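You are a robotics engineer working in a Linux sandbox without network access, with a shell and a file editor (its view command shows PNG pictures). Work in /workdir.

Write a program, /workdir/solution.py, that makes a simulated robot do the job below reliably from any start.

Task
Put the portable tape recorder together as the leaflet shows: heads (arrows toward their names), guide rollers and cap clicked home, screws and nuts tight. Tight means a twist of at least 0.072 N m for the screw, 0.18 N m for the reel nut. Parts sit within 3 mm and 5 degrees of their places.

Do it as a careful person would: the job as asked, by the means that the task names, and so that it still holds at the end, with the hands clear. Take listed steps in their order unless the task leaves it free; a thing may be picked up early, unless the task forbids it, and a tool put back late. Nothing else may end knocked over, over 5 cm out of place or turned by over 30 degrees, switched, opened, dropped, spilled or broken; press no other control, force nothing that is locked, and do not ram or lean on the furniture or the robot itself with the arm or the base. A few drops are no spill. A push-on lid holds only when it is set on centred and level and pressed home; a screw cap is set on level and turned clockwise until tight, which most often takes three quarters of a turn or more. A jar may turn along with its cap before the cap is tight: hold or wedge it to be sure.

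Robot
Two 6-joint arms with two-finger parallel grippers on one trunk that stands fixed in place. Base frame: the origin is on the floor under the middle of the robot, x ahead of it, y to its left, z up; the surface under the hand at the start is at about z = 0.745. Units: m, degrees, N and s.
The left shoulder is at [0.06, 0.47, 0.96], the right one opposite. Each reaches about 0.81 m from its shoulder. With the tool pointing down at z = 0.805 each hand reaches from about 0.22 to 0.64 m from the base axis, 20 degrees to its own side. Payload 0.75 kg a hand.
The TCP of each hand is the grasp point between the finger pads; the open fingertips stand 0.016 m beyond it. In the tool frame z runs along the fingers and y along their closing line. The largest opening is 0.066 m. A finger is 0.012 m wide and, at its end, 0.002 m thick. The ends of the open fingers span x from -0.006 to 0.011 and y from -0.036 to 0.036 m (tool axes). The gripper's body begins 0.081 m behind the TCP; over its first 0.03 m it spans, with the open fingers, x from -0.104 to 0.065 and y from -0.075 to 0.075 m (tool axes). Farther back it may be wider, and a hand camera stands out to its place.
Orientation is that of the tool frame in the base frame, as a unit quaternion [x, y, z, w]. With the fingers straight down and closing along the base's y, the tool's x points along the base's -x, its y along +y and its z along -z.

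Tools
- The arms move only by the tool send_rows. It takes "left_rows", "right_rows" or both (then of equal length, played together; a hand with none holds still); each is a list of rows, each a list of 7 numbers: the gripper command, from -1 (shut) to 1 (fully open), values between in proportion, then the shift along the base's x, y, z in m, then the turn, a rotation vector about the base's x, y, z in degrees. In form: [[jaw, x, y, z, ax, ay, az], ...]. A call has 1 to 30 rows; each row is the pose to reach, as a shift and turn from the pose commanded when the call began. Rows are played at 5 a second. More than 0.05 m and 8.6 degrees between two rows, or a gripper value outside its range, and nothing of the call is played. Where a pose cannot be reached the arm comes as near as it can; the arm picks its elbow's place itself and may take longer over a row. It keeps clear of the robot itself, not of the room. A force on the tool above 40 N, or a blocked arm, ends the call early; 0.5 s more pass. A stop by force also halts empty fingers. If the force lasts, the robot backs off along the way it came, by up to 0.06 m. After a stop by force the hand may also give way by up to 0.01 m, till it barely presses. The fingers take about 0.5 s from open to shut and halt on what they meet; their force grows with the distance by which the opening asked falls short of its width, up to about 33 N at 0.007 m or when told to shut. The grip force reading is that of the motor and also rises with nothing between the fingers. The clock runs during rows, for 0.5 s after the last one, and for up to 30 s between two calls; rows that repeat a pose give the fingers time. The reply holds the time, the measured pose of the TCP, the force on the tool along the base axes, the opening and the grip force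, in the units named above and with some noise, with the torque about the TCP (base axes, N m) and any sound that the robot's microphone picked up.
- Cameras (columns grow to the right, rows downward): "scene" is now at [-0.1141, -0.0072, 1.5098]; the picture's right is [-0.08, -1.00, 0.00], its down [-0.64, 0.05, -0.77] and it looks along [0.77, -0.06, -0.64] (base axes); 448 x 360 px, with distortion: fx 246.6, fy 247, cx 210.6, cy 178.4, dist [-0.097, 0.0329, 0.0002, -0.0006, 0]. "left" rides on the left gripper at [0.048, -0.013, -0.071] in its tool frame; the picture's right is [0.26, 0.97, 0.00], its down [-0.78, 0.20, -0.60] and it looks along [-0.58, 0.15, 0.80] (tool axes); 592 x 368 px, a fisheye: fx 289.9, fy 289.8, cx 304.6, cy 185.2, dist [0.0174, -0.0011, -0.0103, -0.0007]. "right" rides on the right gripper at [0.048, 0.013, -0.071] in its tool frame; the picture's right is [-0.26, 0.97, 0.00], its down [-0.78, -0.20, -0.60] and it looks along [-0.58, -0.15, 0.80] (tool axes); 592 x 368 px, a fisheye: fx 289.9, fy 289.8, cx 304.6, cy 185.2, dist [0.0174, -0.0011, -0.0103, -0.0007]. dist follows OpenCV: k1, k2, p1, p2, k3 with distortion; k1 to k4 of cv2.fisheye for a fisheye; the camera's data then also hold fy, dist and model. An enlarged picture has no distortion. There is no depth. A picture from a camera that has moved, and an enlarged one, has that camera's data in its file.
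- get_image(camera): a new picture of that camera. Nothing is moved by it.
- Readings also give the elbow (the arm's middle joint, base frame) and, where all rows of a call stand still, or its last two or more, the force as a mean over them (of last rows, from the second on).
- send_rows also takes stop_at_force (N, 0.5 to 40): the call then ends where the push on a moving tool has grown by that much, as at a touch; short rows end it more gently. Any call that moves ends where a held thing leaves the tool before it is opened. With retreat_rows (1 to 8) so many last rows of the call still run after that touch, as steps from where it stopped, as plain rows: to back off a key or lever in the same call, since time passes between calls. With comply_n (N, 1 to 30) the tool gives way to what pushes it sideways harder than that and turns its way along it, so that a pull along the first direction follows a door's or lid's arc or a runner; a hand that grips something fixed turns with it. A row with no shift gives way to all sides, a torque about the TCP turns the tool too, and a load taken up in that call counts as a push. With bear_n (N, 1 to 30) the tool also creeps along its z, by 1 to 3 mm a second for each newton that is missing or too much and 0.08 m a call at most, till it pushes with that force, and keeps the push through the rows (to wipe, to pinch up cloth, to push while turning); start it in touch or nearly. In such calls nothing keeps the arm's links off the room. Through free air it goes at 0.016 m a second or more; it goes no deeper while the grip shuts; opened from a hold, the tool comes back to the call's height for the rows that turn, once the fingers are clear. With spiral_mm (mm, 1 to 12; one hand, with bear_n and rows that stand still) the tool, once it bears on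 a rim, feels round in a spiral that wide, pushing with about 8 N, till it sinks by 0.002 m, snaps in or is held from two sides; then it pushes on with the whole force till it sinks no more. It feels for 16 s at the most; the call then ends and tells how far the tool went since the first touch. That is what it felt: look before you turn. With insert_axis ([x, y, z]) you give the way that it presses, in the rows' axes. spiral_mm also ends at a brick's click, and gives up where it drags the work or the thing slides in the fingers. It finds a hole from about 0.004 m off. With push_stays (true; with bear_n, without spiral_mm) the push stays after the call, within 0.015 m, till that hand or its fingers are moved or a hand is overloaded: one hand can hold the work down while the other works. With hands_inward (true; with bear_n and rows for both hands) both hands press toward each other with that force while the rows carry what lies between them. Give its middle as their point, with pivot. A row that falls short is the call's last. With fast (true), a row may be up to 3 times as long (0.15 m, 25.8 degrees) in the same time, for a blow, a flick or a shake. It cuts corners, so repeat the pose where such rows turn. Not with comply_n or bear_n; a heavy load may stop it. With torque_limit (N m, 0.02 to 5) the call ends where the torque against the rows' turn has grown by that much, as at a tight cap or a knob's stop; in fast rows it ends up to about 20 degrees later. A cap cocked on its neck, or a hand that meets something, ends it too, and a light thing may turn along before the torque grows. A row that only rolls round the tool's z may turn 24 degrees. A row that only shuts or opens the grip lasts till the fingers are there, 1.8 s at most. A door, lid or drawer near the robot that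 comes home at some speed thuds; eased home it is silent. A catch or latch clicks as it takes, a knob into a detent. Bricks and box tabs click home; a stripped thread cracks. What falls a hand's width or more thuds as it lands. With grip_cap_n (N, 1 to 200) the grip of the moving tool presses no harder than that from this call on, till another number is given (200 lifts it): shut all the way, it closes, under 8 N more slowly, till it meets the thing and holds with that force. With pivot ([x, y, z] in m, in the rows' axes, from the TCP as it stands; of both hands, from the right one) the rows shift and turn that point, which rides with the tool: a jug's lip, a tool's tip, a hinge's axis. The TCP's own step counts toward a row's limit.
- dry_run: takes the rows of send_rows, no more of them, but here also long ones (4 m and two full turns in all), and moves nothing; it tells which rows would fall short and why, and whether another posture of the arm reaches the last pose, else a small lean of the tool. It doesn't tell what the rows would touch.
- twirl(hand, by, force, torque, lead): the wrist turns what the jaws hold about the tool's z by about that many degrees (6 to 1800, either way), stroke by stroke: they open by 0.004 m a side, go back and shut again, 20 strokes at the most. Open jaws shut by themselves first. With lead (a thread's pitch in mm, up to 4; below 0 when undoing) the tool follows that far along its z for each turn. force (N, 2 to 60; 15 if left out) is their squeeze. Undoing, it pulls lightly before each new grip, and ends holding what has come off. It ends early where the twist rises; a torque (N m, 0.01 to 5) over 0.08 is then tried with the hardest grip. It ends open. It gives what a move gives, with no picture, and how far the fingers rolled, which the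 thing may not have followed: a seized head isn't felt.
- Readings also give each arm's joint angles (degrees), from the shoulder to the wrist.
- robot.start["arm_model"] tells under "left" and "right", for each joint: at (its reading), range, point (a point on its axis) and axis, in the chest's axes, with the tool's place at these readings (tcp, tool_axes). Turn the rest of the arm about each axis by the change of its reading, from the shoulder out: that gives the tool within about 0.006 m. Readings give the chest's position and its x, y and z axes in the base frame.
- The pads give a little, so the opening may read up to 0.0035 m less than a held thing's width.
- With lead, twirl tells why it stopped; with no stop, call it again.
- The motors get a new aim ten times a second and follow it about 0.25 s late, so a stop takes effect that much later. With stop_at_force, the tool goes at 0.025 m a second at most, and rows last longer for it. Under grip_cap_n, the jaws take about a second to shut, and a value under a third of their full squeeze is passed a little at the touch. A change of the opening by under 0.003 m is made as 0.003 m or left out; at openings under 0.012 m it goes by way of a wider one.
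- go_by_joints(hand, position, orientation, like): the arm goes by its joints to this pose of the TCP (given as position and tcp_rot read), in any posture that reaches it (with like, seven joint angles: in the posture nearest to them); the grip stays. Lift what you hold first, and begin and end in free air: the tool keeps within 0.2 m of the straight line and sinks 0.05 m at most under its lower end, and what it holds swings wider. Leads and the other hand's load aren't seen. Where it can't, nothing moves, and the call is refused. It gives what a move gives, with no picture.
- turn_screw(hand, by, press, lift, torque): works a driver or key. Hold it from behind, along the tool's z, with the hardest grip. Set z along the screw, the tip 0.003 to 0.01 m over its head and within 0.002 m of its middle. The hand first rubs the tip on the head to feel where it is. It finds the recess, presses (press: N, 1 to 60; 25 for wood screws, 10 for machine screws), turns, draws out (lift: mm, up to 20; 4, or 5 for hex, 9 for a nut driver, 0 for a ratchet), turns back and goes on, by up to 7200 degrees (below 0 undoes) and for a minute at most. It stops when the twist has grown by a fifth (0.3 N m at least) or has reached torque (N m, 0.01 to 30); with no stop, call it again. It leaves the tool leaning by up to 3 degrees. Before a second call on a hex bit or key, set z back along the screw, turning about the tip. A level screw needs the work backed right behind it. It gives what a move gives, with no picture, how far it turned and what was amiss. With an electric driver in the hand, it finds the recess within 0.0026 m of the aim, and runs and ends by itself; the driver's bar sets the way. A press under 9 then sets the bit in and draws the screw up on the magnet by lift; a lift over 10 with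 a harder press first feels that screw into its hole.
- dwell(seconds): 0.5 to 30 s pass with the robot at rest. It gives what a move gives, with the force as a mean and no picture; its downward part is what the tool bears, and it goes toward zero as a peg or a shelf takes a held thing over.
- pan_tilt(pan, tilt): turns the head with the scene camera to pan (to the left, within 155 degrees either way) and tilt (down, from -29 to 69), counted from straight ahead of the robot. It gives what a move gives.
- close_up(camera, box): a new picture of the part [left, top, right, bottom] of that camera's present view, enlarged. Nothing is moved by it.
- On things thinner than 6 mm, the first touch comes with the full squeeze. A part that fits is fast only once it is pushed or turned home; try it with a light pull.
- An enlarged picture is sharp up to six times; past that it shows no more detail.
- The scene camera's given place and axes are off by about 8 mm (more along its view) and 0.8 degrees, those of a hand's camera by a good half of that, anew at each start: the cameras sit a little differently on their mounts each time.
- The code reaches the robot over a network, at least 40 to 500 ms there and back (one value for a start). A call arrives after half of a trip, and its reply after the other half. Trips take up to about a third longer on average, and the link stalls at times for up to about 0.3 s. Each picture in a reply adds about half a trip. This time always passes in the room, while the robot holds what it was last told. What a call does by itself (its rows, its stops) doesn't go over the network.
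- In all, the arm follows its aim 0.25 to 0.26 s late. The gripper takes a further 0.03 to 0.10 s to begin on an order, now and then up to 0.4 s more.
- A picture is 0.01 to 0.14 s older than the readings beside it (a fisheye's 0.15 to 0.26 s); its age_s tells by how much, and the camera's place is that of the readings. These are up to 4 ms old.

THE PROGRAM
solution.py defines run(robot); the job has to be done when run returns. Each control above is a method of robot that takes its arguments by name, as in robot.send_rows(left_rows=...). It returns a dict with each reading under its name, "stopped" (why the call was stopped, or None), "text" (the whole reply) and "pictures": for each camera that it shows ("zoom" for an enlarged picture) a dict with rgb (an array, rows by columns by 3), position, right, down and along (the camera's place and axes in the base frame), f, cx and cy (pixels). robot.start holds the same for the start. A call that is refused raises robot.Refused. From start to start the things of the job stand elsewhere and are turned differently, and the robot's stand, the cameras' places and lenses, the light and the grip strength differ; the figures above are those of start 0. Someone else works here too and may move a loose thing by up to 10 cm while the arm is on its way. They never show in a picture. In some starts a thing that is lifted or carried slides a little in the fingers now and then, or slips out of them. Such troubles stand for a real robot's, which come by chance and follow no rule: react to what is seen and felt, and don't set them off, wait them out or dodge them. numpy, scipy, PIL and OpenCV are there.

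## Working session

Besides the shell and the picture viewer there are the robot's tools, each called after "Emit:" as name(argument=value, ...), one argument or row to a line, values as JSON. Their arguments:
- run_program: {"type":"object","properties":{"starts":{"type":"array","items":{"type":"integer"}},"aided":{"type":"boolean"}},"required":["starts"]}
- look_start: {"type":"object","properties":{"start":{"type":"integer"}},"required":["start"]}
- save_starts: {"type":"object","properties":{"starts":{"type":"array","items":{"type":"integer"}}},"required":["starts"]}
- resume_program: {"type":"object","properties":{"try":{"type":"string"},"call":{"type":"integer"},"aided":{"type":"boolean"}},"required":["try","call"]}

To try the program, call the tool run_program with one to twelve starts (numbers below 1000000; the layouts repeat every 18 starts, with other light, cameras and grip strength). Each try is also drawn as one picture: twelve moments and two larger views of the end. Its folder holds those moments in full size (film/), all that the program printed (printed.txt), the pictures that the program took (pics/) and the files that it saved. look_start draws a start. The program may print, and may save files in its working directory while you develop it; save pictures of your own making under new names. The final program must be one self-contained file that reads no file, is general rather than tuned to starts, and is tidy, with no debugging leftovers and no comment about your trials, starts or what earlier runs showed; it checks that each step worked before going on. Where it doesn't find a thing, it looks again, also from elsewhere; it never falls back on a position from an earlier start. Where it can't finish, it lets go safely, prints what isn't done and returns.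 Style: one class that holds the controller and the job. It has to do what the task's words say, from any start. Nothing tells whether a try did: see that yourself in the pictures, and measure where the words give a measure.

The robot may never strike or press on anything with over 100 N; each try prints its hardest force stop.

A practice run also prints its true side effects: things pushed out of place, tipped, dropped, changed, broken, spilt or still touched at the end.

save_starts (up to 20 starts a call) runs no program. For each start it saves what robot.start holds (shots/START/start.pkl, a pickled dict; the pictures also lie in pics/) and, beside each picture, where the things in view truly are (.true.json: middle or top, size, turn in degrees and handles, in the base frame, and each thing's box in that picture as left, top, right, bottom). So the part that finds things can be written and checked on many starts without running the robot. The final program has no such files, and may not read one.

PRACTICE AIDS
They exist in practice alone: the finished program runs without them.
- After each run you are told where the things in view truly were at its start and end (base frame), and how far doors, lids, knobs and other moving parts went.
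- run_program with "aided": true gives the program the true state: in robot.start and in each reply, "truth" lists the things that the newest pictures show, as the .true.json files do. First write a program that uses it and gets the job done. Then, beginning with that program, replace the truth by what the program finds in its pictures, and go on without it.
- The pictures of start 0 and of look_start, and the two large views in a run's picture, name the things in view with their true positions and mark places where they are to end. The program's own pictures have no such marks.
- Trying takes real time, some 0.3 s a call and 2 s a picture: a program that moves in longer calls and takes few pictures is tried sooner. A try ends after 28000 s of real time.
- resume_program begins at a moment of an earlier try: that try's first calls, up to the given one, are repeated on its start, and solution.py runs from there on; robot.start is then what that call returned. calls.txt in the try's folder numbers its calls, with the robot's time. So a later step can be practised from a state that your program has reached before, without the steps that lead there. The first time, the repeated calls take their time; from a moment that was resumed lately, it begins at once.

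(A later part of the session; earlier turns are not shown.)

```bash
cd /workdir/dev; cat src/e_robot.py
```

```text
# ---------------------------------------------------------------- the robot

LAG = np.radians([[-0.2, -1.6, -0.55, -0.12, -0.3, -0.12], [0.2, -0.5, -0.1, 0.12, -0.05, 0.12]])
LAG_RANGE = np.radians(1.3)
PLAY = np.radians([0.4, 1.0, 0.5, 0.3, 0.25, 0.25])
STIFFNESS = np.array([100, 255, 180, 60, 110, 15])
READ_SIGNS = {"left": (-1, 1, 1, -1, 1, -1), "right": (1, 1, 1, 1, 1, 1)}
FINGERTIPS, TOW_LAG = shift(z=15), 11 * MM
LEAN_BACK = {"left": frame(origin=(0.2, 0.68, 1)) @ leaning(55, 0), "right": frame(origin=(0.2, -0.68, 1)) @ leaning(-55, 0)}
OFFSETS, MOUNT = {"left": slice(0, 6), "right": slice(12, 18)}, {"left": slice(6, 12), "right": slice(18, 24)}
FLEX, PLACE = slice(24, 30), slice(30, 36)
FLEX_SPREAD = spread(0.7, 0.3)
TILE = np.array([90, 72])


class Mishap(Exception):
    """A step did not work out; the job looks again and tries anew."""


def loose_thing(name, pose, height):
    """A thing's pose is in the world while it lies about, in the tool's frame while held, and in the recorder's on its seat."""
    return SimpleNamespace(name=name, kind=THINGS[name], pose=pose, level=height, seat=None, latched=False, done=False)


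def doubt_about(part, pose, millimetres, degrees):
    """The covariance, in a part's frame, of steps about its middle along and around the base's axes."""
    return seen_from(inv(pose) @ frame(origin=carry(pose, part.middle)), spread(millimetres, degrees))


def line(start, end, millimetres, degrees=7.5):
    """Evenly spaced poses from one pose (left out) to another."""
    step = apart(start, end)
    count = int(max(np.linalg.norm(step[:3]) / MM / millimetres, np.degrees(np.linalg.norm(step[3:])) / degrees)) + 1
    return [nudged(start, step * (i + 1) / count) for i in range(count)]


def jacobian(hand, joints):
    """The tool's shift and turn, in the base's axes, for a turn of each joint."""
    tool, moved = tool_at(hand, joints), tool_at(hand, joints + 1e-5 * np.eye(6))
    return np.c_[moved[:, :3, 3] - tool[:3, 3], rotvec(moved[:, :3, :3] @ tool[:3, :3].T)].T / 1e-5


class Assembler:
    """The controller and the job."""

    def __init__(self, robot):
        self.robot, self.reply = robot, robot.start
        self.arms = {hand: SimpleNamespace(aim=self.joints(hand), lag=LAG.copy(), rising=np.ones(6, bool), jaw=1.0, parked=False,
                                           mount=inv(self.read_pose(hand)) @ camera_pose(robot.start["pictures"][hand]))
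                     for hand in HANDS}
        self.mats = dict.fromkeys(HANDS + ("scene",), np.array([4.8, -0.1, -0.15]))
        self.errors, self.doubt = np.zeros(36), np.zeros((36, 36))
        self.surveyed, self.head_error, self.looked_from = None, None, np.eye(4)
        self.floor, self.bare = np.full(MAP_SIZE, TABLE, np.float32), np.zeros(MAP_SIZE, bool)
        self.things, self.refuted, self.barred = [], [], []
        self.held, self.offered, self.leg = None, None, None
        self.snapped, self.moored = False, False

    # ---- where the hands and the recorder are

    def read_pose(self, hand):
        return frame(Rotation.from_quat(self.reply[hand + "_tcp_rot"]).as_matrix(), self.reply[hand + "_position"])

    def joints(self, hand):
        """The motors' angles, made finer than their readings with the help of the tool's pose."""
        angles = np.radians(np.delete(self.reply[hand + "_joint angles"], 2)) * READ_SIGNS[hand]
        tool, pose = tool_at(hand, angles), self.read_pose(hand)
        miss = np.r_[pose[:3, 3] - tool[:3, 3], rotvec(pose[:3, :3] @ tool[:3, :3].T)]
        weights = np.array([5, 5, 5, 0.8, 0.8, 0.8])
        gain = jacobian(hand, angles) * weights[:, None]
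        return angles + np.linalg.solve(gain.T @ gain + np.eye(6), gain.T @ (miss * weights))

    def gap(self, hand):
        return self.reply[hand + "_width"] / MM

    def tool(self, hand, errors=None, joints=None):
        """Where the tool truly is, as far as the pictures have told."""
        errors = self.errors if errors is None else errors
        joints = self.joints(hand) if joints is None else joints
        return nudged(tool_at(hand, joints + errors[OFFSETS[hand]]), errors[FLEX])

    def mount(self, hand, errors=None):
        return nudged(self.arms[hand].mount, (self.errors if errors is None else errors)[MOUNT[hand]])

    def recorder(self, errors=None):
        return nudged(self.surveyed, (self.errors if errors is None else errors)[PLACE])

    def scenery(self, *without):
        """The shapes of the recorder and of the things that lie about or are fitted, in the world."""
        return placed(lumps(RECORDER.shape), self.recorder()) + [
            body for thing in self.things if not any(thing is other for other in without)
            for body in placed(lumps(thing.kind.shape), self.pose_of(thing))]

    def landmarks(self):
        """The round parts that are home, and the shape of the recorder with them in its own frame."""
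        things = [thing for thing in self.things if thing.done and thing.kind.period < 360]
        return things, RECORDER.shape + [each for thing in things for each in placed(thing.kind.shape, thing.seat.pose)
                                         if each.facing is None]

    def ledges(self):
        """The level faces of the recorder on which a loose part may lie, by their heights."""
        ledges = {TABLE + DECK: placed(DECK_TOP, self.recorder())}
        for thing in self.things:
            if thing.seat and thing.name == "head cover":
                ledges[TABLE + DECK + COVER] = placed(COVER_TOP, self.pose_of(thing))
        return ledges

    def thing_on(self, seat):
        return next((thing for thing in self.things if thing.seat is seat), None)

    def pose_of(self, thing):
        if thing.done:
            return self.recorder() @ thing.seat.pose @ turn("z", yaw_of(thing.pose))
        return self.recorder() @ thing.pose if thing.seat else thing.pose

    def reliefs(self, *without):
        return reliefs_of(self.floor, self.scenery(*without))

    # ---- moving

    def play(self, paths, **options):
        """Plays paths of poses as rows, for one hand or both; tells why the robot stopped early, if it did."""
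        rows = {}
        for hand, poses in paths.items():
            poses, base = np.array(poses), tool_at(hand, self.arms[hand].aim)
            turns = np.degrees(rotvec(poses[:, :3, :3] @ base[:3, :3].T))
            jaws = np.full(len(poses), self.arms[hand].jaw)
            rows[hand + "_rows"] = np.c_[jaws, poses[:, :3, 3] - base[:3, 3], turns].round(7).tolist()
        self.reply = reply = self.robot.send_rows(**rows, **options)
        self.snapped |= "snap" in reply["text"]
        for hand, poses in paths.items():
            arm = self.arms[hand]
            arm.aim, arm.parked = joints_for(hand, poses[-1]), False
            if reply["stopped"] or "out of reach" in reply["text"]:
                arm.aim = self.joints(hand) + arm.lag.mean(0)
                self.swing_to(hand, arm.aim)
        return reply["stopped"]

    def send(self, hand, aims, gap=None, **options):
        """Takes an arm through joint aims, after setting the fingers if asked."""
        arm = self.arms[hand]
        ends = tool_at(hand, np.array([arm.aim, *aims]))
        steps = [pose for start, end in zip(ends, ends[1:]) for pose in line(start, end, 48, 25 if options.get("fast") else 8.4)]
        if gap is not None:
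            steps, arm.jaw = [ends[0]] + steps, float(np.clip(gap / 33 - 1, -1, 1))
        for first in range(0, len(steps), 30):
            if stopped := self.play({hand: steps[first:first + 30]}, **options):
                return stopped
        return None

    def swing_to(self, hand, aim):
        """Gives an arm a new aim by its joints, whatever it was told before, if the robot finds a way there."""
        pose = tool_at(hand, aim)
        with suppress(self.robot.Refused):
            self.reply = self.robot.go_by_joints(
                hand=hand, position=pose[:3, 3].tolist(), orientation=Rotation.from_matrix(pose[:3, :3]).as_quat().tolist(),
                like=np.insert(np.degrees(aim) * READ_SIGNS[hand], 2, 0).tolist())
            self.arms[hand].aim = aim

    def follow(self, hand, tools, gap=None, pushes=0, **options):
        """Takes the tool through true poses, allowing for the joints' sag and friction, and pushing down (N) if asked."""
        arm, before, aims = self.arms[hand], self.joints(hand), []
        unflexed = np.array(tools) @ inv(nudged(np.eye(4), self.errors[FLEX]))
        wanted = joints_for(hand, unflexed, SAFE_REACH) - self.errors[OFFSETS[hand]]
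        for joints, push in zip(wanted, np.broadcast_to(pushes, len(wanted))):
            moves = (abs(joints - before) > np.radians(0.12)) & (push < 6)
            arm.rising, before = np.where(moves, joints > before, arm.rising), np.where(moves, joints, before)
            aims.append(joints + np.where(arm.rising, arm.lag[1], arm.lag[0]) - jacobian(hand, joints)[2] * push / STIFFNESS)
        return self.send(hand, aims, gap, **options)

    def glide(self, hand, tools, gap=None, fast=False):
        """Follows poses through free air."""
        stopped = self.follow(hand, tools, gap, fast=fast)
        if stopped:
            raise Mishap(stopped)
        self.learn_lag(hand)

    def touching(self, hand):
        return self.reply[hand + "_ft_force"][2] > 5.5

    def learn_lag(self, hand):
        """Notes how far the joints rest behind their aims. Only the shoulder's lag is learnt for each direction apart."""
        if not self.touching(hand):
            arm = self.arms[hand]
            change = arm.aim - self.joints(hand) - np.where(arm.rising, arm.lag[1], arm.lag[0])
            arm.lag += change
            arm.lag[int(not arm.rising[1]), 1] -= change[1]
            arm.lag = arm.lag.clip(LAG - LAG_RANGE, LAG + LAG_RANGE)

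    def tip(self, tool):
        """The point that has to be placed exactly: the fingertips, or the leading end of the held part."""
        return (tool @ (self.held.pose @ shift(z=self.held.kind.lead) if self.held else FINGERTIPS))[:3, 3]

    def nudge(self, hand, goal):
        """A small, slow step toward a pose. The large joints turn back only for a good reason; the wrist makes up for them."""
        arm, tool = self.arms[hand], self.tool(hand)
        gain, tip = jacobian(hand, self.joints(hand)), self.tip(tool)
        gain[:3] += np.cross(gain[3:].T, tip - tool[:3, 3]).T
        miss = np.r_[self.tip(goal) - tip, rotvec(goal[:3, :3] @ tool[:3, :3].T)]
        weights, large, options = np.array([1000, 1000, 800, 50, 50, 30]), np.arange(6) < 3, []
        for flips in np.ndindex(2, 2, 2, 1, 1, 1):
            rising = arm.rising ^ np.bool_(flips)
            found = lsq_linear(np.vstack([gain * weights[:, None], 40 * np.eye(6)]), np.r_[miss * weights, np.zeros(6)],
                               (np.where(large & rising, 0, -1), np.where(large & ~rising, 0, 1)), "bvls")
            options.append((found.cost + 0.3 * sum(flips), found.x))
        step = 0.9 * min(options, key=lambda option: option[0])[1]
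        back = (abs(step) > np.radians(0.03)) & ((step > 0) != arm.rising)
        arm.rising = arm.rising ^ back
        step += 0.7 * back * np.sign(step) * PLAY
        stopped = self.send(hand, [arm.aim + step])
        if stopped:
            raise Mishap(stopped)

    def tip_miss(self, hand, goal):
        return (self.tip(self.tool(hand)) - self.tip(goal)) / MM

    def creep(self, hand, goal, within, tries=6):
        """Nudges the tip to within so many millimetres of a pose, but no lower than what it meets."""
        for _ in range(tries):
            miss = self.tip_miss(hand, goal)
            blocked = max(miss[2], 0) * self.touching(hand)
            if np.hypot(*miss[:2]) < within and abs(miss[2] - blocked) < max(1.5 * within, 1.2):
                return True
            self.nudge(hand, shift(z=blocked) @ goal)
        return False

    def settle(self, hand, goal, within, pace=12, gap=None):
        """Brings the tool down to a pose, as exactly as asked if friction allows."""
        for _ in range(2):
            step = apart(self.tool(hand), goal)
            if np.linalg.norm(step[:3]) > 4.5 * MM or np.linalg.norm(step[3:]) > np.radians(1.5) or gap:
                above = shift(z=1.5) @ goal
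                detour = [shift(z=5) @ above] if self.tool(hand)[2, 3] < above[2, 3] + MM else []
                self.glide(hand, line(self.tool(hand), (detour + [above])[0], pace) + [above] * len(detour), gap)
            there, gap = self.creep(hand, goal, within), None
            self.learn_lag(hand)
            if there:
                break
        if np.linalg.norm(self.tip_miss(hand, goal)) > 12:
            raise Mishap("the hand is held up")

    def travel(self, hand, goal, gap=None, alone=True):
        """Up, across and down to a pose, clear of everything on the way."""
        if alone:
            self.park(HANDS[hand == "left"])
        here = self.tool(hand)
        first, last = joints_for(hand, here), joints_for(hand, goal)
        count = int(max(np.linalg.norm(goal[:3, 3] - here[:3, 3]) / 0.04, np.degrees(np.linalg.norm(last - first)) / 9)) + 2
        shares = np.linspace(0, 1, count + 1)
        shares = 0.5 * shares + 0.25 * (1 - np.cos(np.pi * shares))
        path = tool_at(hand, first + shares[:, None] * (last - first))
        path[:, :3, 3] = here[:3, 3] + shares[:, None] * (goal[:3, 3] - here[:3, 3])
        points = np.vstack(hand_points(50) + ((carry(self.held.pose, footprint(self.held.kind)),) if self.held else ()))
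        fine = np.array([[nudged(a, share * apart(a, b)) for share in np.linspace(0, 1, 6)] for a, b in zip(path, path[1:])])
        rise = (22 - headroom(self.reliefs(self.held)[2], fine.reshape(-1, 4, 4), points)).reshape(count, -1) * MM
        needed = np.where(rise > 0, fine[..., 2, 3] + rise, 0).max(1)
        rows_away = abs(np.arange(count + 1)[:, None] - np.arange(count) - 0.5)
        path[:, 2, 3] = np.maximum(path[:, 2, 3], (needed - 0.025 * np.maximum(rows_away - 2.5, 0)).max(1))
        self.glide(hand, line(here, path[0], 25) + list(path[1:]) + line(path[-1], goal, 20), gap)

    def park(self, hand):
        """Takes an arm out of the other's way and out of the head camera's view."""
        arm, goal = self.arms[hand], joints_for(hand, LEAN_BACK[hand])
        if not arm.parked:
            here = self.tool(hand)
            if here[2, 3] < 0.98:
                self.follow(hand, line(here, frame(origin=(0, 0, 1 - here[2, 3])) @ here, 40))
            self.swing_to(hand, goal)
            if abs(self.joints(hand) - goal).max() > 0.15:
                self.send(hand, np.linspace(arm.aim, goal, 21)[1:])
                self.swing_to(hand, goal)
            arm.lag, arm.parked = LAG.copy(), True

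    def lift(self, hand, by):
        self.glide(hand, line(self.tool(hand), shift(z=by) @ self.tool(hand), 7))

    def grip(self, hand, gap):
        self.send(hand, [], gap)
< truncated lines 281-354 >
...(dict(rgb=np.minimum(view.rgb, np.uint8(np.percentile(view.rgb, 60) * 0.6)), f=view.f,
                              cx=view.centre[0], cy=view.centre[1]), view.pose)
        return self.observe(dark, fingers_shape(self.gap(view.hand)), lambda errors: inv(self.mount(view.hand, errors)), 0.8)

    def hover(self, hand, point, side=0, lean=-30, backs=(110, 150, 190)):
        """Holds the open hand so that its camera looks at a point."""
        outward = np.degrees(np.arctan2(*(point - SHOULDER[hand])[1::-1]))
        options = np.array([frame(origin=point) @ leaning(outward + side + 180 * (lean < 0) + veer, np.sign(lean) * tilt)
                            @ turn("y", -20) @ shift(z=-back) @ turn("y", 20)
                            for veer in (0, -15, 15) for tilt in abs(lean) + np.array([0, 10, 20, 30]) for back in backs])
        costs = tool_costs(hand, options, self.reliefs(), 66) + 0.015 * np.arange(len(options))
        if not np.isfinite(costs.min()):
            raise Mishap("a place to look from is out of reach")
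        self.travel(hand, options[costs.argmin()], 66)

    def calibrate(self, hand):
        """Learns the camera's mount from the fingers, and the joints' offsets from the recorder seen in several postures."""
        middle, sights = self.recorder()[:3, 3] + (-0.04, 0.05 if hand == "left" else -0.05, 0), 0
        for side, lean in ((0, -30), (35, 25), (-35, -40)):
            self.hover(hand, middle, side, lean)
            view = self.look(hand, (120, 0, 488, 368))
            self.sight_fingers(view)
            sights += self.sight_recorder(view, 0.55)
        if sights < 2:
            raise Mishap(f"the {hand} camera does not make out the recorder")

    # ---- surveying the table

    def overview(self):
        """One sharp picture of the table from the head, with the arms out of its way."""
        for hand in HANDS:
            self.park(hand)
        picture = self.robot.get_image(camera="scene")["pictures"]["scene"]
        whole = make_view(picture, camera_pose(picture))
        spots = pixels(whole, level(oblong(190, 850, -560, 600), TABLE / MM)).clip(0, whole.size)
        columns, rows = (np.linspace(low, high - tile, int(np.ceil((high - low - 4) / (tile - 4)))).astype(int).tolist()
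                         for low, high, tile in zip(spots.min(0), spots.max(0), TILE))
        picture = stitch([self.robot.close_up(camera="scene", box=[x, y, *(TILE + (x, y)).tolist()])["pictures"]["zoom"]
                          for y in rows for x in columns])
        view = make_view(picture, camera_pose(picture))
        self.paint(view, "scene")
        view.table = table_mask(view)
        blank(view, ~view.table)
        return view

    def spot_recorder(self, view):
        """The recorder's pose as the head's camera has it."""
        shape = self.landmarks()[1]
        if self.head_error is not None:
            found = fit(view, shape, inv(self.head_error) @ self.recorder(), spread((6, 6, 0.3), (0.05, 0.05, 2)), 6)
            if found.score > 0.6:
                return found.pose
        found = find_recorder(view)
        if not found or found.score < 0.45:
            raise Mishap("the recorder is not to be seen")
        return found.pose

    def learn_robot(self, view, seen):
        """Starts the estimate of all errors afresh from a first sight of the recorder."""
        self.errors, self.doubt = np.zeros(36), np.zeros((36, 36))
        self.surveyed = frame(righted(seen)[:3, :3], ground(view, pixels(view, seen[:3, 3]), TABLE + DECK))
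        self.doubt[PLACE, PLACE] = spread((14, 14, 1), (0.1, 0.1, 1.5))
        for hand in HANDS:
            self.doubt[OFFSETS[hand], OFFSETS[hand]] = np.diag(np.radians([0.5, 0.5, 0.5, 1.5, 1.5, 3.5]) ** 2)
            self.doubt[MOUNT[hand], MOUNT[hand]] = spread((3.5, 3.5, 6), 0.6)
        for hand in HANDS:
            self.calibrate(hand)

    def survey(self):
        """Finds the recorder and all loose things anew. The first time, it has the arms calibrated on the recorder."""
        self.things = [thing for thing in self.things if thing.seat]
        view = self.overview()
        seen, first = self.spot_recorder(view), self.head_error is None
        if first:
            self.learn_robot(view, seen)
        else:
            moved = apart(self.recorder(), self.head_error @ seen) * (1, 1, 0, 0, 0, 1)
            if np.linalg.norm(moved[:2]) > 6 * MM or abs(moved[5]) > np.radians(2):
                self.surveyed = nudged(self.recorder(), moved) @ inv(self.recorder()) @ self.surveyed
                self.doubt[PLACE, PLACE] += spread((4, 4, 0), (0, 0, 1))
        self.head_error = self.recorder() @ inv(seen)
        view.pose = self.head_error @ view.pose
        self.list_things(view, first)

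    def things_on(self, view, camera, names, height):
        """Finds things on the table or on a ledge: their names, their fits and that height."""
        margin = 3 if camera == "scene" else 7
        self.paint(view, camera, height, names)
        blank(view, ~self.ledge_mask(view, height, margin) if height > TABLE else silhouette(view, view.screens + self.scenery(), margin))
        return [(name, each, height) for name, each in find_things(view, names, height, self.refuted)]

    def list_things(self, view, first):
        """Lists the parts that are still to be fitted. Those that do not show clearly on the table may lie on the deck,
        but from this far a screw there cannot be told from a pin's shadow."""
        wanted = [seat.name for seat in SEATS if not self.thing_on(seat)]
        blank(view, silhouette(view, self.scenery(), 3))
        found = [(name, each, TABLE) for name, each in find_things(view, wanted + list(CLUTTER), TABLE, self.refuted)]
        self.floor, self.bare = floor_of(view, view.table)
        unsure = Counter(wanted) - Counter(name for name, each, _ in found if each.merit > 1.15) - Counter(screw=2)
        if unsure and not first:
            found += self.things_on(view, "scene", list(unsure.elements()), TABLE + DECK)
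        wanted += CLUTTER
        for name, each, height in sorted(found, key=lambda option: -option[1].merit):
            if name in wanted:
                wanted.remove(name)
                self.things.append(loose_thing(name, each.pose, height))

    def search(self, seat):
        """Looks for a seat's part with the hands' cameras, where the head's may not see it: on the recorder, then around it."""
        x, y, _ = self.recorder()[:3, 3]
        above = carry(self.recorder(), level([seat.pose[:2, 3] / MM, (-70, -10), (70, -10)], 0))
        beside = [(x + ahead, y + side * aside, TABLE) for side in (1, -1) for ahead, aside in ((0, 0.24), (0.16, 0.12))]
        for spot in np.array([*above, *beside[:2], *((0.29, aside, TABLE) for aside in (0.35, 0.17, 0, -0.17, -0.35)), *beside[2:]]):
            hand, on_recorder = HANDS[int(spot[1] < 0)], spot[2] > TABLE
            with suppress(Mishap):
                self.hover(hand, spot, backs=(120, 160) if on_recorder else (180, 220))
                view = self.look(hand, (130, 0, 480, 350))
                if on_recorder:
                    self.sight_recorder(view, 0.55)
                for height in [TABLE, *self.ledges()] if on_recorder else [TABLE]:
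                    for name, found, _ in self.things_on(self.restated(view), hand, [seat.name] * (1 + 2 * (height > TABLE)), height):
                        if found.merit > 1.1 if height == TABLE else found.merit > 1 and found.score > 0.45:
                            self.things.append(loose_thing(name, found.pose, height))
                            return
        raise Mishap(f"the {seat.name} is nowhere to be seen")

    # ---- taking and placing

    def sight_resting(self, view, thing):
        """Finds a loose thing in a hand's view, near where it was last seen; False if it does not show there."""
        part, before, others = thing.kind, thing.pose, self.scenery(thing)
        self.paint(view, view.hand, thing.level, [thing.name])
        blank(view, silhouette(view, view.screens) | silhouette(view, others) & ~silhouette(view, placed(part.shape, before), 25))
        view.screens += others
        if part.radius > 0.05:
            found = fit(view, part.shape, before, doubt_about(part, before, (5, 5, 1.5), (0.5, 0.5, 4)), 6)
            found.colour = match(view, part, [found.pose], 0)[0][0]
        else:
            rests = part.rests + part.perches
            where = np.r_[carry(before, part.middle)[:2], thing.level], 0.02, ((2, 2, 1.5), (0.5, 0.5, 6)), 0, before
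            found = find(view, part, rests, *where)
            if found.score < 0.55:
                found = max([found] + [find(view, part, [rest], *where) for rest in rests],
                            key=lambda each: each.colour + 0.8 * each.score)
        in_place = np.linalg.norm(carry(found.pose, part.middle) - carry(before, part.middle)) < 8 * MM
        shows = found.colour + found.score > (0.85 if in_place else 1)
        if thing.level > TABLE:
            buried = heights_at(self.reliefs(thing)[0], carry(found.pose, footprint(part))) > thing.level + 5 * MM
            shows = shows and found.score > 0.42 and buried.mean() < 0.25
        if shows:
            thing.pose = nearest_copy(part, found.pose, before)
        return shows

    def visit(self, thing, spot, backs=(80, 110, 150)):
        """A hand's view from above a spot on the table, in which a loose thing is found anew."""
        hand = HANDS[int(spot[1] < 0)]
        self.hover(hand, spot, backs=backs)
        view = self.look(hand, (110, 0, 500, 368))
        if not self.sight_resting(view, thing):
            self.refuted.append((thing.name, thing.pose[:3, 3]))
            raise Mishap(f"the {thing.name} is not where it was")
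        return view

    def sight_cover(self, thing):
        """Looks at the cover from beside it, to tell its open side from its closed one."""
        evidence = 0
        for spot in sorted(carry(thing.pose, [(0, side * 0.09, 0) for side in (-1, 1)]), key=lambda spot: spot[0]):
            if abs(evidence) < 0.1:
                evidence += closed_side(self.visit(thing, spot, (130, 170)), thing.pose)
        thing.pose = thing.pose @ turn("z", 180 * (evidence < 0))

    def take(self, thing, leg):
        """Grips a resting thing as planned, after two looks from ever nearer; False if it lies otherwise than thought."""
        hand, part = leg.hand, thing.kind
        thing.pose, leg.name, self.leg = leg.start, thing.name, leg

        def grasp(back=0, up=0):
            return shift(z=up + leg.rise) @ tools_for(thing.pose @ leg.hold, leg.lean, part.room, part.bite) @ shift(z=-back)

        self.travel(hand, grasp(40, 20), min(part.width + 30, 66))
        if not self.sight_resting(self.look(hand), thing):
            self.visit(thing, carry(thing.pose, part.middle))
            return False
        if np.degrees(np.linalg.norm(apart(leg.start, thing.pose)[3:])) > 25:
            return False
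        self.settle(hand, grasp(10, 12), 1.5, gap=min(part.width + 9, 66))
        view = self.look(hand, (185, 40, 425, 280))
        view.screens += self.scenery(thing)
        found = fit(view, part.shape, thing.pose, doubt_about(part, thing.pose, (1, 1, 0.8), (0.5, 0.5, 1.5)), 0)
        if found.score > 0.35:
            thing.pose = nearest_copy(part, found.pose, thing.pose)
        self.settle(hand, grasp(4, 8), 0.6)
        self.settle(hand, grasp(), 0.6, 4)
        self.grip(hand, 0)
        leg.start, thing.pose, self.held = thing.pose, inv(self.tool(hand)) @ thing.pose, thing
        thing.pose[1, 3] -= (thing.pose @ leg.hold)[1, 3]
        self.check_grip(hand, thing)
        self.lift(hand, 15)
        return True

    def holds(self, hand, thing):
        return abs(self.gap(hand) - thing.kind.width + 1.5) < 3.5 + 0.04 * thing.kind.width

    def check_grip(self, hand, thing):
        if not self.holds(hand, thing):
            raise Mishap(f"the {thing.name} is not between the fingers")

    def sight_held(self, view, loose):
        """Measures how the held thing sits between the fingers."""
        thing, tool = self.held, self.tool(view.hand)
        self.check_grip(view.hand, thing)
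        self.restated(view, thing)
        for doubt in (spread((1.5, 0.4, 1.5), (2, 4, 2)) if loose else spread((0.6, 0.3, 0.6), (1, 1.5, 1)),
                      spread((3, 0.4, 3), (2, 12, 2))):
            found = fit(view, thing.kind.shape, tool @ thing.pose, seen_from(inv(thing.pose) @ shift(z=12), doubt), 4)
            if found.score > (0.3 if doubt[0, 0] < (2 * MM) ** 2 else 0.45):
                thing.pose = inv(tool) @ found.pose
            if found.score > 0.55:
                break

    def release(self, hand):
        """Opens a little, then draws the hand straight up."""
        thing, tool = self.held, self.tool(hand)
        self.grip(hand, min(thing.kind.width + 9, 66))
        thing.pose, self.held = tool @ thing.pose, None
        self.lift(hand, 25)

    def put_down(self, hand, pose):
        thing = self.held
        self.travel(hand, shift(z=20) @ pose @ inv(thing.pose))
        self.sight_held(self.look(hand), True)
        goal = pose @ inv(thing.pose)
        self.settle(hand, shift(z=6) @ goal, 2)
        self.follow(hand, line(self.tool(hand), shift(z=-1.5) @ goal, 3))
        self.release(hand)
        thing.pose, thing.level = pose, TABLE + DECK * (pose[2, 3] > TABLE + DECK / 2)

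    def fetch(self, seat):
        """Takes a part for a seat in a grasp that suits it, handing it over or turning it on the table if need be."""
        if not any(thing.name == seat.name and not thing.seat for thing in self.things):
            self.search(seat)
        if seat.name == "head cover":
            self.sight_cover(next(thing for thing in self.things if thing.name == seat.name))
        barred = [leg for leg in self.barred if leg.name == seat.name]
        for attempt in range(8):
            options = []
            for thing in self.things:
                if thing.name == seat.name and not thing.seat:
                    reliefs = self.reliefs(thing)
                    goals, costs = seat_costs(seat, self.recorder(), reliefs)
                    options.append((first_leg(thing.kind, thing.pose, self.recorder() @ goals, costs, reliefs, self.bare, barred), thing))
            leg, thing = min(options, key=lambda option: option[0].cost)
            if not np.isfinite(leg.cost):
                if attempt > 1:
                    raise Mishap(f"there is no way to bring the {seat.name} to its place")
                self.visit(thing, carry(thing.pose, thing.kind.middle))
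            elif not self.take(thing, leg):
                barred.append(leg)
            elif leg.last:
                return leg.hand, inv(self.recorder()) @ leg.end
            else:
                self.put_down(leg.hand, leg.end)
        raise Mishap(f"the {seat.name} could not be brought into a fit grasp")
```

```bash
cd /workdir/dev; sed -n 279,358p src/e_robot.py; cat src/d_plan.py
```

```text
    def grip(self, hand, gap):
        self.send(hand, [], gap)

    # ---- looking with a hand's camera

    def look(self, hand, box=(140, 0, 470, 330)):
        """A view from a resting hand. What the arm's flex was elsewhere is forgotten as it moves on."""
        self.send(hand, [self.arms[hand].aim])
        picture = self.robot.close_up(camera=hand, box=list(box))["pictures"]["zoom"]
        step, self.looked_from = apart(self.looked_from, self.tool(hand)), self.tool(hand)
        kept = np.exp(-np.linalg.norm(step[:3]) / 0.12 - np.linalg.norm(step[3:]) / 0.7)
        self.errors[FLEX] *= kept
        self.doubt[FLEX] *= kept
        self.doubt[:, FLEX] *= kept
        self.doubt[FLEX, FLEX] += (1 - kept ** 2) * FLEX_SPREAD
        self.doubt[PLACE, PLACE] += spread((0.1, 0.1, 0), (0, 0, 0.02))
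        view = make_view(picture, np.eye(4))
        view.hand = hand
        return self.restated(view)

    def paint(self, view, camera, height=TABLE, names=()):
        """Sorts a view's colours, taking the table or a ledge for the ground of the things named."""
        mat = mat_tint(view)
        if mat is not None:
            self.mats[camera] = mat
        add_paints(view, self.mats[camera], self.ledge_mask(view, height) if height > TABLE else None, "screw" in names)

    def ledge_mask(self, view, height, margin=0):
        """The pixels in which a ledge is not hidden by the fingers or by what is fixed to the recorder."""
        fixed = view.screens + self.scenery(*(thing for thing in self.things if not thing.seat))
        higher = [body for body in fixed if body.points[:, 2].max() > height + 3 * MM]
        return silhouette(view, self.ledges().get(height, [])) & ~silhouette(view, higher, margin)

    def restated(self, view, *without):
        """The view with the camera's pose as now believed, and with all that can hide things from it but those given."""
        tool = self.tool(view.hand)
        view.pose = tool @ self.mount(view.hand)
        view.screens = placed(fingers_shape(self.gap(view.hand), 75, 1), tool)
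        for thing in self.things:
            if not any(thing is other for other in without):
                if thing is self.held:
                    view.screens += placed(lumps(thing.kind.shape), tool @ thing.pose)
                elif thing.seat:
                    view.screens += placed(lumps(thing.kind.shape), self.pose_of(thing))
        return view

    def observe(self, view, shape, predict, least):
        """Corrects the errors' estimate by where a shape, predicted from them in the camera's frame, shows in a view.
        Where it shows poorly, the estimate may be worse than thought, or the recorder may have been pushed."""
        guess, pushed, best = predict(self.errors), np.zeros((36, 36)), None
        gain = np.array([apart(guess, predict(self.errors + step)) for step in 1e-5 * np.eye(36)]).T / 1e-5
        pushed[PLACE, PLACE] = spread((8, 8, 0), (0, 0, 2.5))
        for doubt, needed in ((self.doubt, 0), (2 * self.doubt, 0), (self.doubt + pushed, 0.7)):
            covariance = gain @ doubt @ gain.T + spread(0.15, 0.08)
            wide = best or np.trace(covariance[3:, 3:]) > np.radians(0.75) ** 2
            found = fit(view, shape, view.pose @ guess, covariance, 8 if wide else 0)
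            if not best or found.score > max(best[0].score + 0.1, needed):
                best = found, doubt, covariance
            if best[0].score > 0.68:
                break
        found, doubt, covariance = best
        if found.score < least:
            return False
        spreads = doubt @ gain.T
        self.errors = self.errors + spreads @ np.linalg.solve(covariance, apart(view.pose @ guess, found.pose))
        self.doubt = doubt - spreads @ np.linalg.solve(np.eye(6) + found.information @ covariance, found.information) @ spreads.T
        return True

    def sight_recorder(self, view, least=0.4):
        hand, joints, (things, shape) = view.hand, self.joints(view.hand), self.landmarks()
        return self.observe(self.restated(view, *things), shape, lambda errors: inv(
            self.tool(hand, errors, joints) @ self.mount(hand, errors)) @ self.recorder(errors), least)

    def sight_fingers(self, view):
        """The black fingers show best in a picture whose bright parts are flattened."""
        dark = make_view(dict(rgb=np.minimum(view.rgb, np.uint8(np.percentile(view.rgb, 60) * 0.6)), f=view.f,
                              cx=view.centre[0], cy=view.centre[1]), view.pose)
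        return self.observe(dark, fingers_shape(self.gap(view.hand)), lambda errors: inv(self.mount(view.hand, errors)), 0.8)

    def hover(self, hand, point, side=0, lean=-30, backs=(110, 150, 190)):


# ---------------------------------------------------------------- choosing grasps
# A relief is a map of the heights of everything on the table, in cells of a millimetre.

LEANS, TURNS = np.arange(-140, 141, 5), np.arange(-240, 241, 10)
PAD_MIDDLE, PAD_HALF, FINGERTIP = 2.9, 5, 16
CLICK = 32  # N
PARKING_SPOTS = [(0.42, 0), (0.33, 0), (0.36, 0.14), (0.36, -0.14), (0.42, 0.3), (0.42, -0.3)]


def cells(points):
    return ((points[..., :2] - MAP_CORNER) / MM).astype(np.int32).clip(0, np.array(MAP_SIZE) - 1)


def heights_at(relief, points):
    cell = cells(points)
    return relief[cell[..., 0], cell[..., 1]]


def reliefs_of(floor, shape):
    """The relief with its things grown by 1, 4 and 12 mm."""
    relief = floor.copy()
    for body in sorted(lumps(shape), key=lambda body: body.points[:, 2].max()):
        cv2.fillConvexPoly(relief, cv2.convexHull(cells(body.points)[:, ::-1].copy()), float(body.points[:, 2].max()))
    return [cv2.dilate(relief, cv2.getStructuringElement(cv2.MORPH_ELLIPSE, (2 * grown + 1,) * 2)) for grown in (1, 4, 12)]


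def headroom(relief, poses, points):
    """For each pose, how far (mm) the lowest of some points that ride with it stays above a relief."""
    lowest = []
    for some in np.array_split(np.float32(poses), len(poses) // 1000 + 1):
        spots = np.float32(points) @ some[:, :3, :3].transpose(0, 2, 1) + some[:, None, :3, 3]
        lowest.append((spots[..., 2] - heights_at(relief, spots)).min(1))
    return np.concatenate(lowest) / MM


def tools_for(holds, leans, room, bite=9):
    """Tool poses that take holds with the middle of the pads, or nearer their lower corner where room (mm) is short,
    and no farther than `bite` from the fingertips."""
    tools = holds @ leaning(0, leans)
    sine, cosine = tools[..., 2, 0], np.maximum(-tools[..., 2, 2], 0.3)
    inset = np.minimum(PAD_HALF, 0.5 * room / np.maximum(abs(sine), 1e-3))
    x, z = PAD_MIDDLE - np.sign(sine) * (PAD_HALF - inset), FINGERTIP - np.minimum((room - inset * abs(sine)) / cosine, bite)
    tools[..., :3, 3] -= (x[..., None] * tools[..., :3, 0] + z[..., None] * tools[..., :3, 2]) * MM
    return tools


def rise_for(tools, relief, gap):
    """How far (mm) tool poses must be raised for the fingertips to clear a relief."""
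    return np.maximum(-headroom(relief, tools, hand_points(gap)[0]), 0)


def tool_costs(hand, tools, reliefs, gap, give=1, push=0):
    """How bad tool poses are for an arm, if they may be raised by `give` mm over what stands around; infinite if unfit."""
    flat = tools.reshape(-1, 4, 4)
    costs = ramp(180 - tilt_of(flat), 5, 61) + np.where(abs(flat[:, 2, 1]) < 0.25, 0, np.inf)
    able = np.isfinite(costs)
    costs[able] += strain(hand, flat[able], push)
    able = np.isfinite(costs)
    flat, body = flat[able], hand_points(gap)[1]
    needed, wished = (rise_for(flat, relief, gap) for relief in reliefs[:2])
    spare = [headroom(relief, flat, body) + wished.clip(max=give) for relief in reliefs]
    costs[able] += (np.where((needed > give) | (spare[0] < 1), np.inf, 0.15 * needed) + 0.1 * wished.clip(max=8)
                    + ((15 - spare[1]).clip(0, 25) / 12) ** 2 + 0.5 * (spare[2] < 3))
    return costs.reshape(tools.shape[:-2])


def copies(part, pose):
    """The poses that are the same as one, for a part that is symmetric about its axis."""
    return pose @ turn("z", np.arange(0, 360, part.period if abs(pose[2, 2]) > 0.9 else 360))


def nearest_copy(part, pose, other):
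    alike = copies(part, pose)
    return alike[np.einsum("kij,ij->k", alike[:, :3, :3], other[:3, :3]).argmax()]


def grasp_costs(part, poses, reliefs, give=1, push=0):
    """Costs by pose, hand, hold and lean."""
    tools = tools_for((poses[:, None] @ part.holds)[:, :, None], LEANS, part.room, part.bite)
    return np.stack([tool_costs(hand, tools, reliefs, part.width + 9, give, push) for hand in HANDS], 1)


def seat_costs(seat, recorder, reliefs):
    """The poses in which a part may go onto its seat, in the recorder's frame, and their costs by grasp."""
    part, yaws = KINDS[seat.name], np.arange(0, 360, 10 if seat.name != "head cover" else 360)
    goals = seat.pose @ turn("z", yaws)
    costs = grasp_costs(part, recorder @ shift(z=seat.rest * (seat.task == "screw")) @ goals, reliefs,
                        push=CLICK * (seat.task == "click"))
    if seat.task == "screw":
        costs = np.max([np.roll(costs, back, 0) for back in range(6)], 0)
    elif seat.task == "click" and part.period == 360:
        askew = abs(wrapped(yaws))[:, None, None, None]
        costs += np.where(askew <= 10, 0.15 * askew, 14 + askew / 100) + 1.5 * (LEANS > 0)
    return goals, costs


def within_reach(recorder, floor):
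    """Whether the hands can serve all seats of a recorder that stands so with some ease."""
    shape = placed(RECORDER.shape, recorder)
    for each in SEATS:
        if seat_costs(each, recorder, reliefs_of(floor, shape))[1].min() > 3.5:
            return False
        shape += placed(KINDS[each.name].shape, recorder @ each.pose)
    return True


def pin_grasps(recorder, reliefs):
    """The best pair of pins to tow the recorder by: a grasp for each hand, in the recorder's frame."""
    options = []
    for x, y, height in PIN_PAIRS:
        total, grasps = 0, {}
        for hand, side in zip(HANDS, np.sign(recorder[1, 0]) * np.array([1, -1])):
            holds = shift(side * x, y, height) @ turn("z", np.arange(0, 360, 10))
            tools = tools_for(holds[:, None], LEANS, height - 4, 14).reshape(-1, 4, 4)
            costs = tool_costs(hand, recorder @ tools, reliefs, 24)
            grasps[hand], total = tools[costs.argmin()], total + costs.min()
        options.append(SimpleNamespace(cost=total, grasps=grasps))
    return min(options, key=lambda option: option.cost)


def footprint(part):
    """Points all through a part."""
    points = []
    for body in lumps(part.shape):
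        points += [np.linspace(body.points.mean(0), corner, 2 + int(part.radius / 0.008)) for corner in body.points]
    return np.unique((np.vstack(points) / 0.004).round() * 0.004, axis=0)


def parking_poses(part, relief, bare, toppled=False):
    """Ways to put a part down on the bare table or on the deck: for each of some spots and rests, one for each turn.
    A round part that has toppled may be put down on its side."""
    rests = part.rests + [each for each in part.perches if toppled and part.period < 90 and abs(each[2, 2]) < 0.1]
    grid = np.stack(np.mgrid[0.25:0.66:0.008, -0.44:0.44:0.008], -1).reshape(-1, 2)
    yaws, points, groups = np.arange(0, 360, 15), footprint(part), []
    for height, anchors in ((TABLE, PARKING_SPOTS), (TABLE + DECK, PARKING_SPOTS[:1])):
        even = abs(relief - height) < MM
        space = np.minimum(cv2.distanceTransform(np.uint8(even), cv2.DIST_L2, 3) - 10,
                           cv2.distanceTransform(np.uint8(bare | (height > TABLE)), cv2.DIST_L2, 3) - 12)
        spots = grid[heights_at(space, grid) > 0]
        for rest in rests if len(spots) else ():
            turns = turn("z", yaws * (part.period == 360 or rest[2, 2] < 0.9)) @ rest
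            outlines = [cv2.convexHull(np.float32(carry(each, points)[:, :2]))[:, 0] for each in turns]
            clear = np.array([heights_at(space, spots[:, None] + np.vstack(np.linspace(each, np.roll(each, 1, 0), 8))).min(1)
                              for each in outlines])
            for anchor in anchors:
                merit = np.where(clear > 0, np.minimum(clear, 20) * MM, -1) - 0.2 * np.linalg.norm(spots - anchor, axis=1)
                poses = turn("z", yaws) @ rest
                poses[:, :3, 3] += np.c_[spots[merit.argmax(1)], np.full(len(yaws), height)]
                groups.append(poses[merit.max(1) > -0.04])
    return [each for each in groups if len(each)]


def first_leg(part, pose, goals, goal_costs, reliefs, bare=None, barred=()):
    """The first move on the cheapest way from a resting pose to one of the goals, if need be over bare spots on the table."""
    starts = copies(part, pose)
    give = min(np.ptp(carry(pose, corners_of(part.shape))[:, 2]) / MM / 2 - 1, 9)
    if part.period < 90 and abs(pose[2, 2]) < 0.9:
        give = min(give, part.room - 3)
    start_costs = grasp_costs(part, starts, reliefs, give)
    for leg in barred:
        start_costs[:, HANDS.index(leg.hand), :, abs(LEANS - leg.lean) < 8] += 1.5
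    ends, end_costs = goals, goal_costs
    if bare is not None and (start_costs.min(0) + goal_costs.min(0)).min() > 3:
        groups = parking_poses(part, reliefs[0], bare, pose[2, 2] < 0.9)
        spots = np.concatenate(groups or [np.zeros((0, 4, 4))])
        costs = grasp_costs(part, spots, reliefs) + 2.0 * (spots[:, 2, 3] > TABLE + DECK / 2)[:, None, None, None]
        leaving = np.concatenate([np.broadcast_to(block.min(0), block.shape) if part.period < 90 and abs(each[0, 2, 2]) > 0.9
                                  else block for each, block in zip(groups, np.split(costs, np.cumsum([len(g) for g in groups])))]
                                 or [costs])
        ends = np.concatenate([goals, spots])
        for _ in range(3):
            onward = (leaving + end_costs.min(0)).min((1, 2, 3)) + 2.5
            end_costs = np.concatenate([goal_costs, costs + onward[:, None, None, None]])
    totals = start_costs.min(0) + end_costs.min(0)
    hand, hold, lean = np.unravel_index(totals.argmin(), totals.shape)
    start, end = (each[:, hand, hold, lean].argmin() for each in (start_costs, end_costs))
    rise = rise_for(tools_for(starts[start] @ part.holds[hold], LEANS[[lean]], part.room, part.bite), reliefs[1], part.width + 9)[0]
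    return SimpleNamespace(cost=totals.min(), rise=min(rise, give), hand=HANDS[hand], hold=part.holds[hold], lean=LEANS[lean],
                           start=starts[start], end=ends[end], last=end < len(goals))


def best_stroke(part, pose, reliefs, penalty, anywhere):
    """The hand, grasp and turn (degrees) that turn a fitted part best, with a penalty for each of the TURNS."""
    costs = grasp_costs(part, pose @ turn("z", np.arange(0, 360, 10)), reliefs, push=CLICK * (not anywhere))
    back, forth = (np.maximum.accumulate([np.roll(costs, -way * step, 0) for step in range(25)]) for way in (-1, 1))
    totals = np.concatenate([back[:0:-1], forth])[:, :36 if anywhere else 1] + penalty[:, None, None, None, None]
    by, start, hand, hold, lean = np.unravel_index(totals.argmin(), totals.shape)
    return SimpleNamespace(cost=totals.min(), hand=HANDS[hand], by=TURNS[by],
                           grasp=tools_for(turn("z", 10 * start) @ part.holds[hold], LEANS[lean], part.room, part.bite))
```

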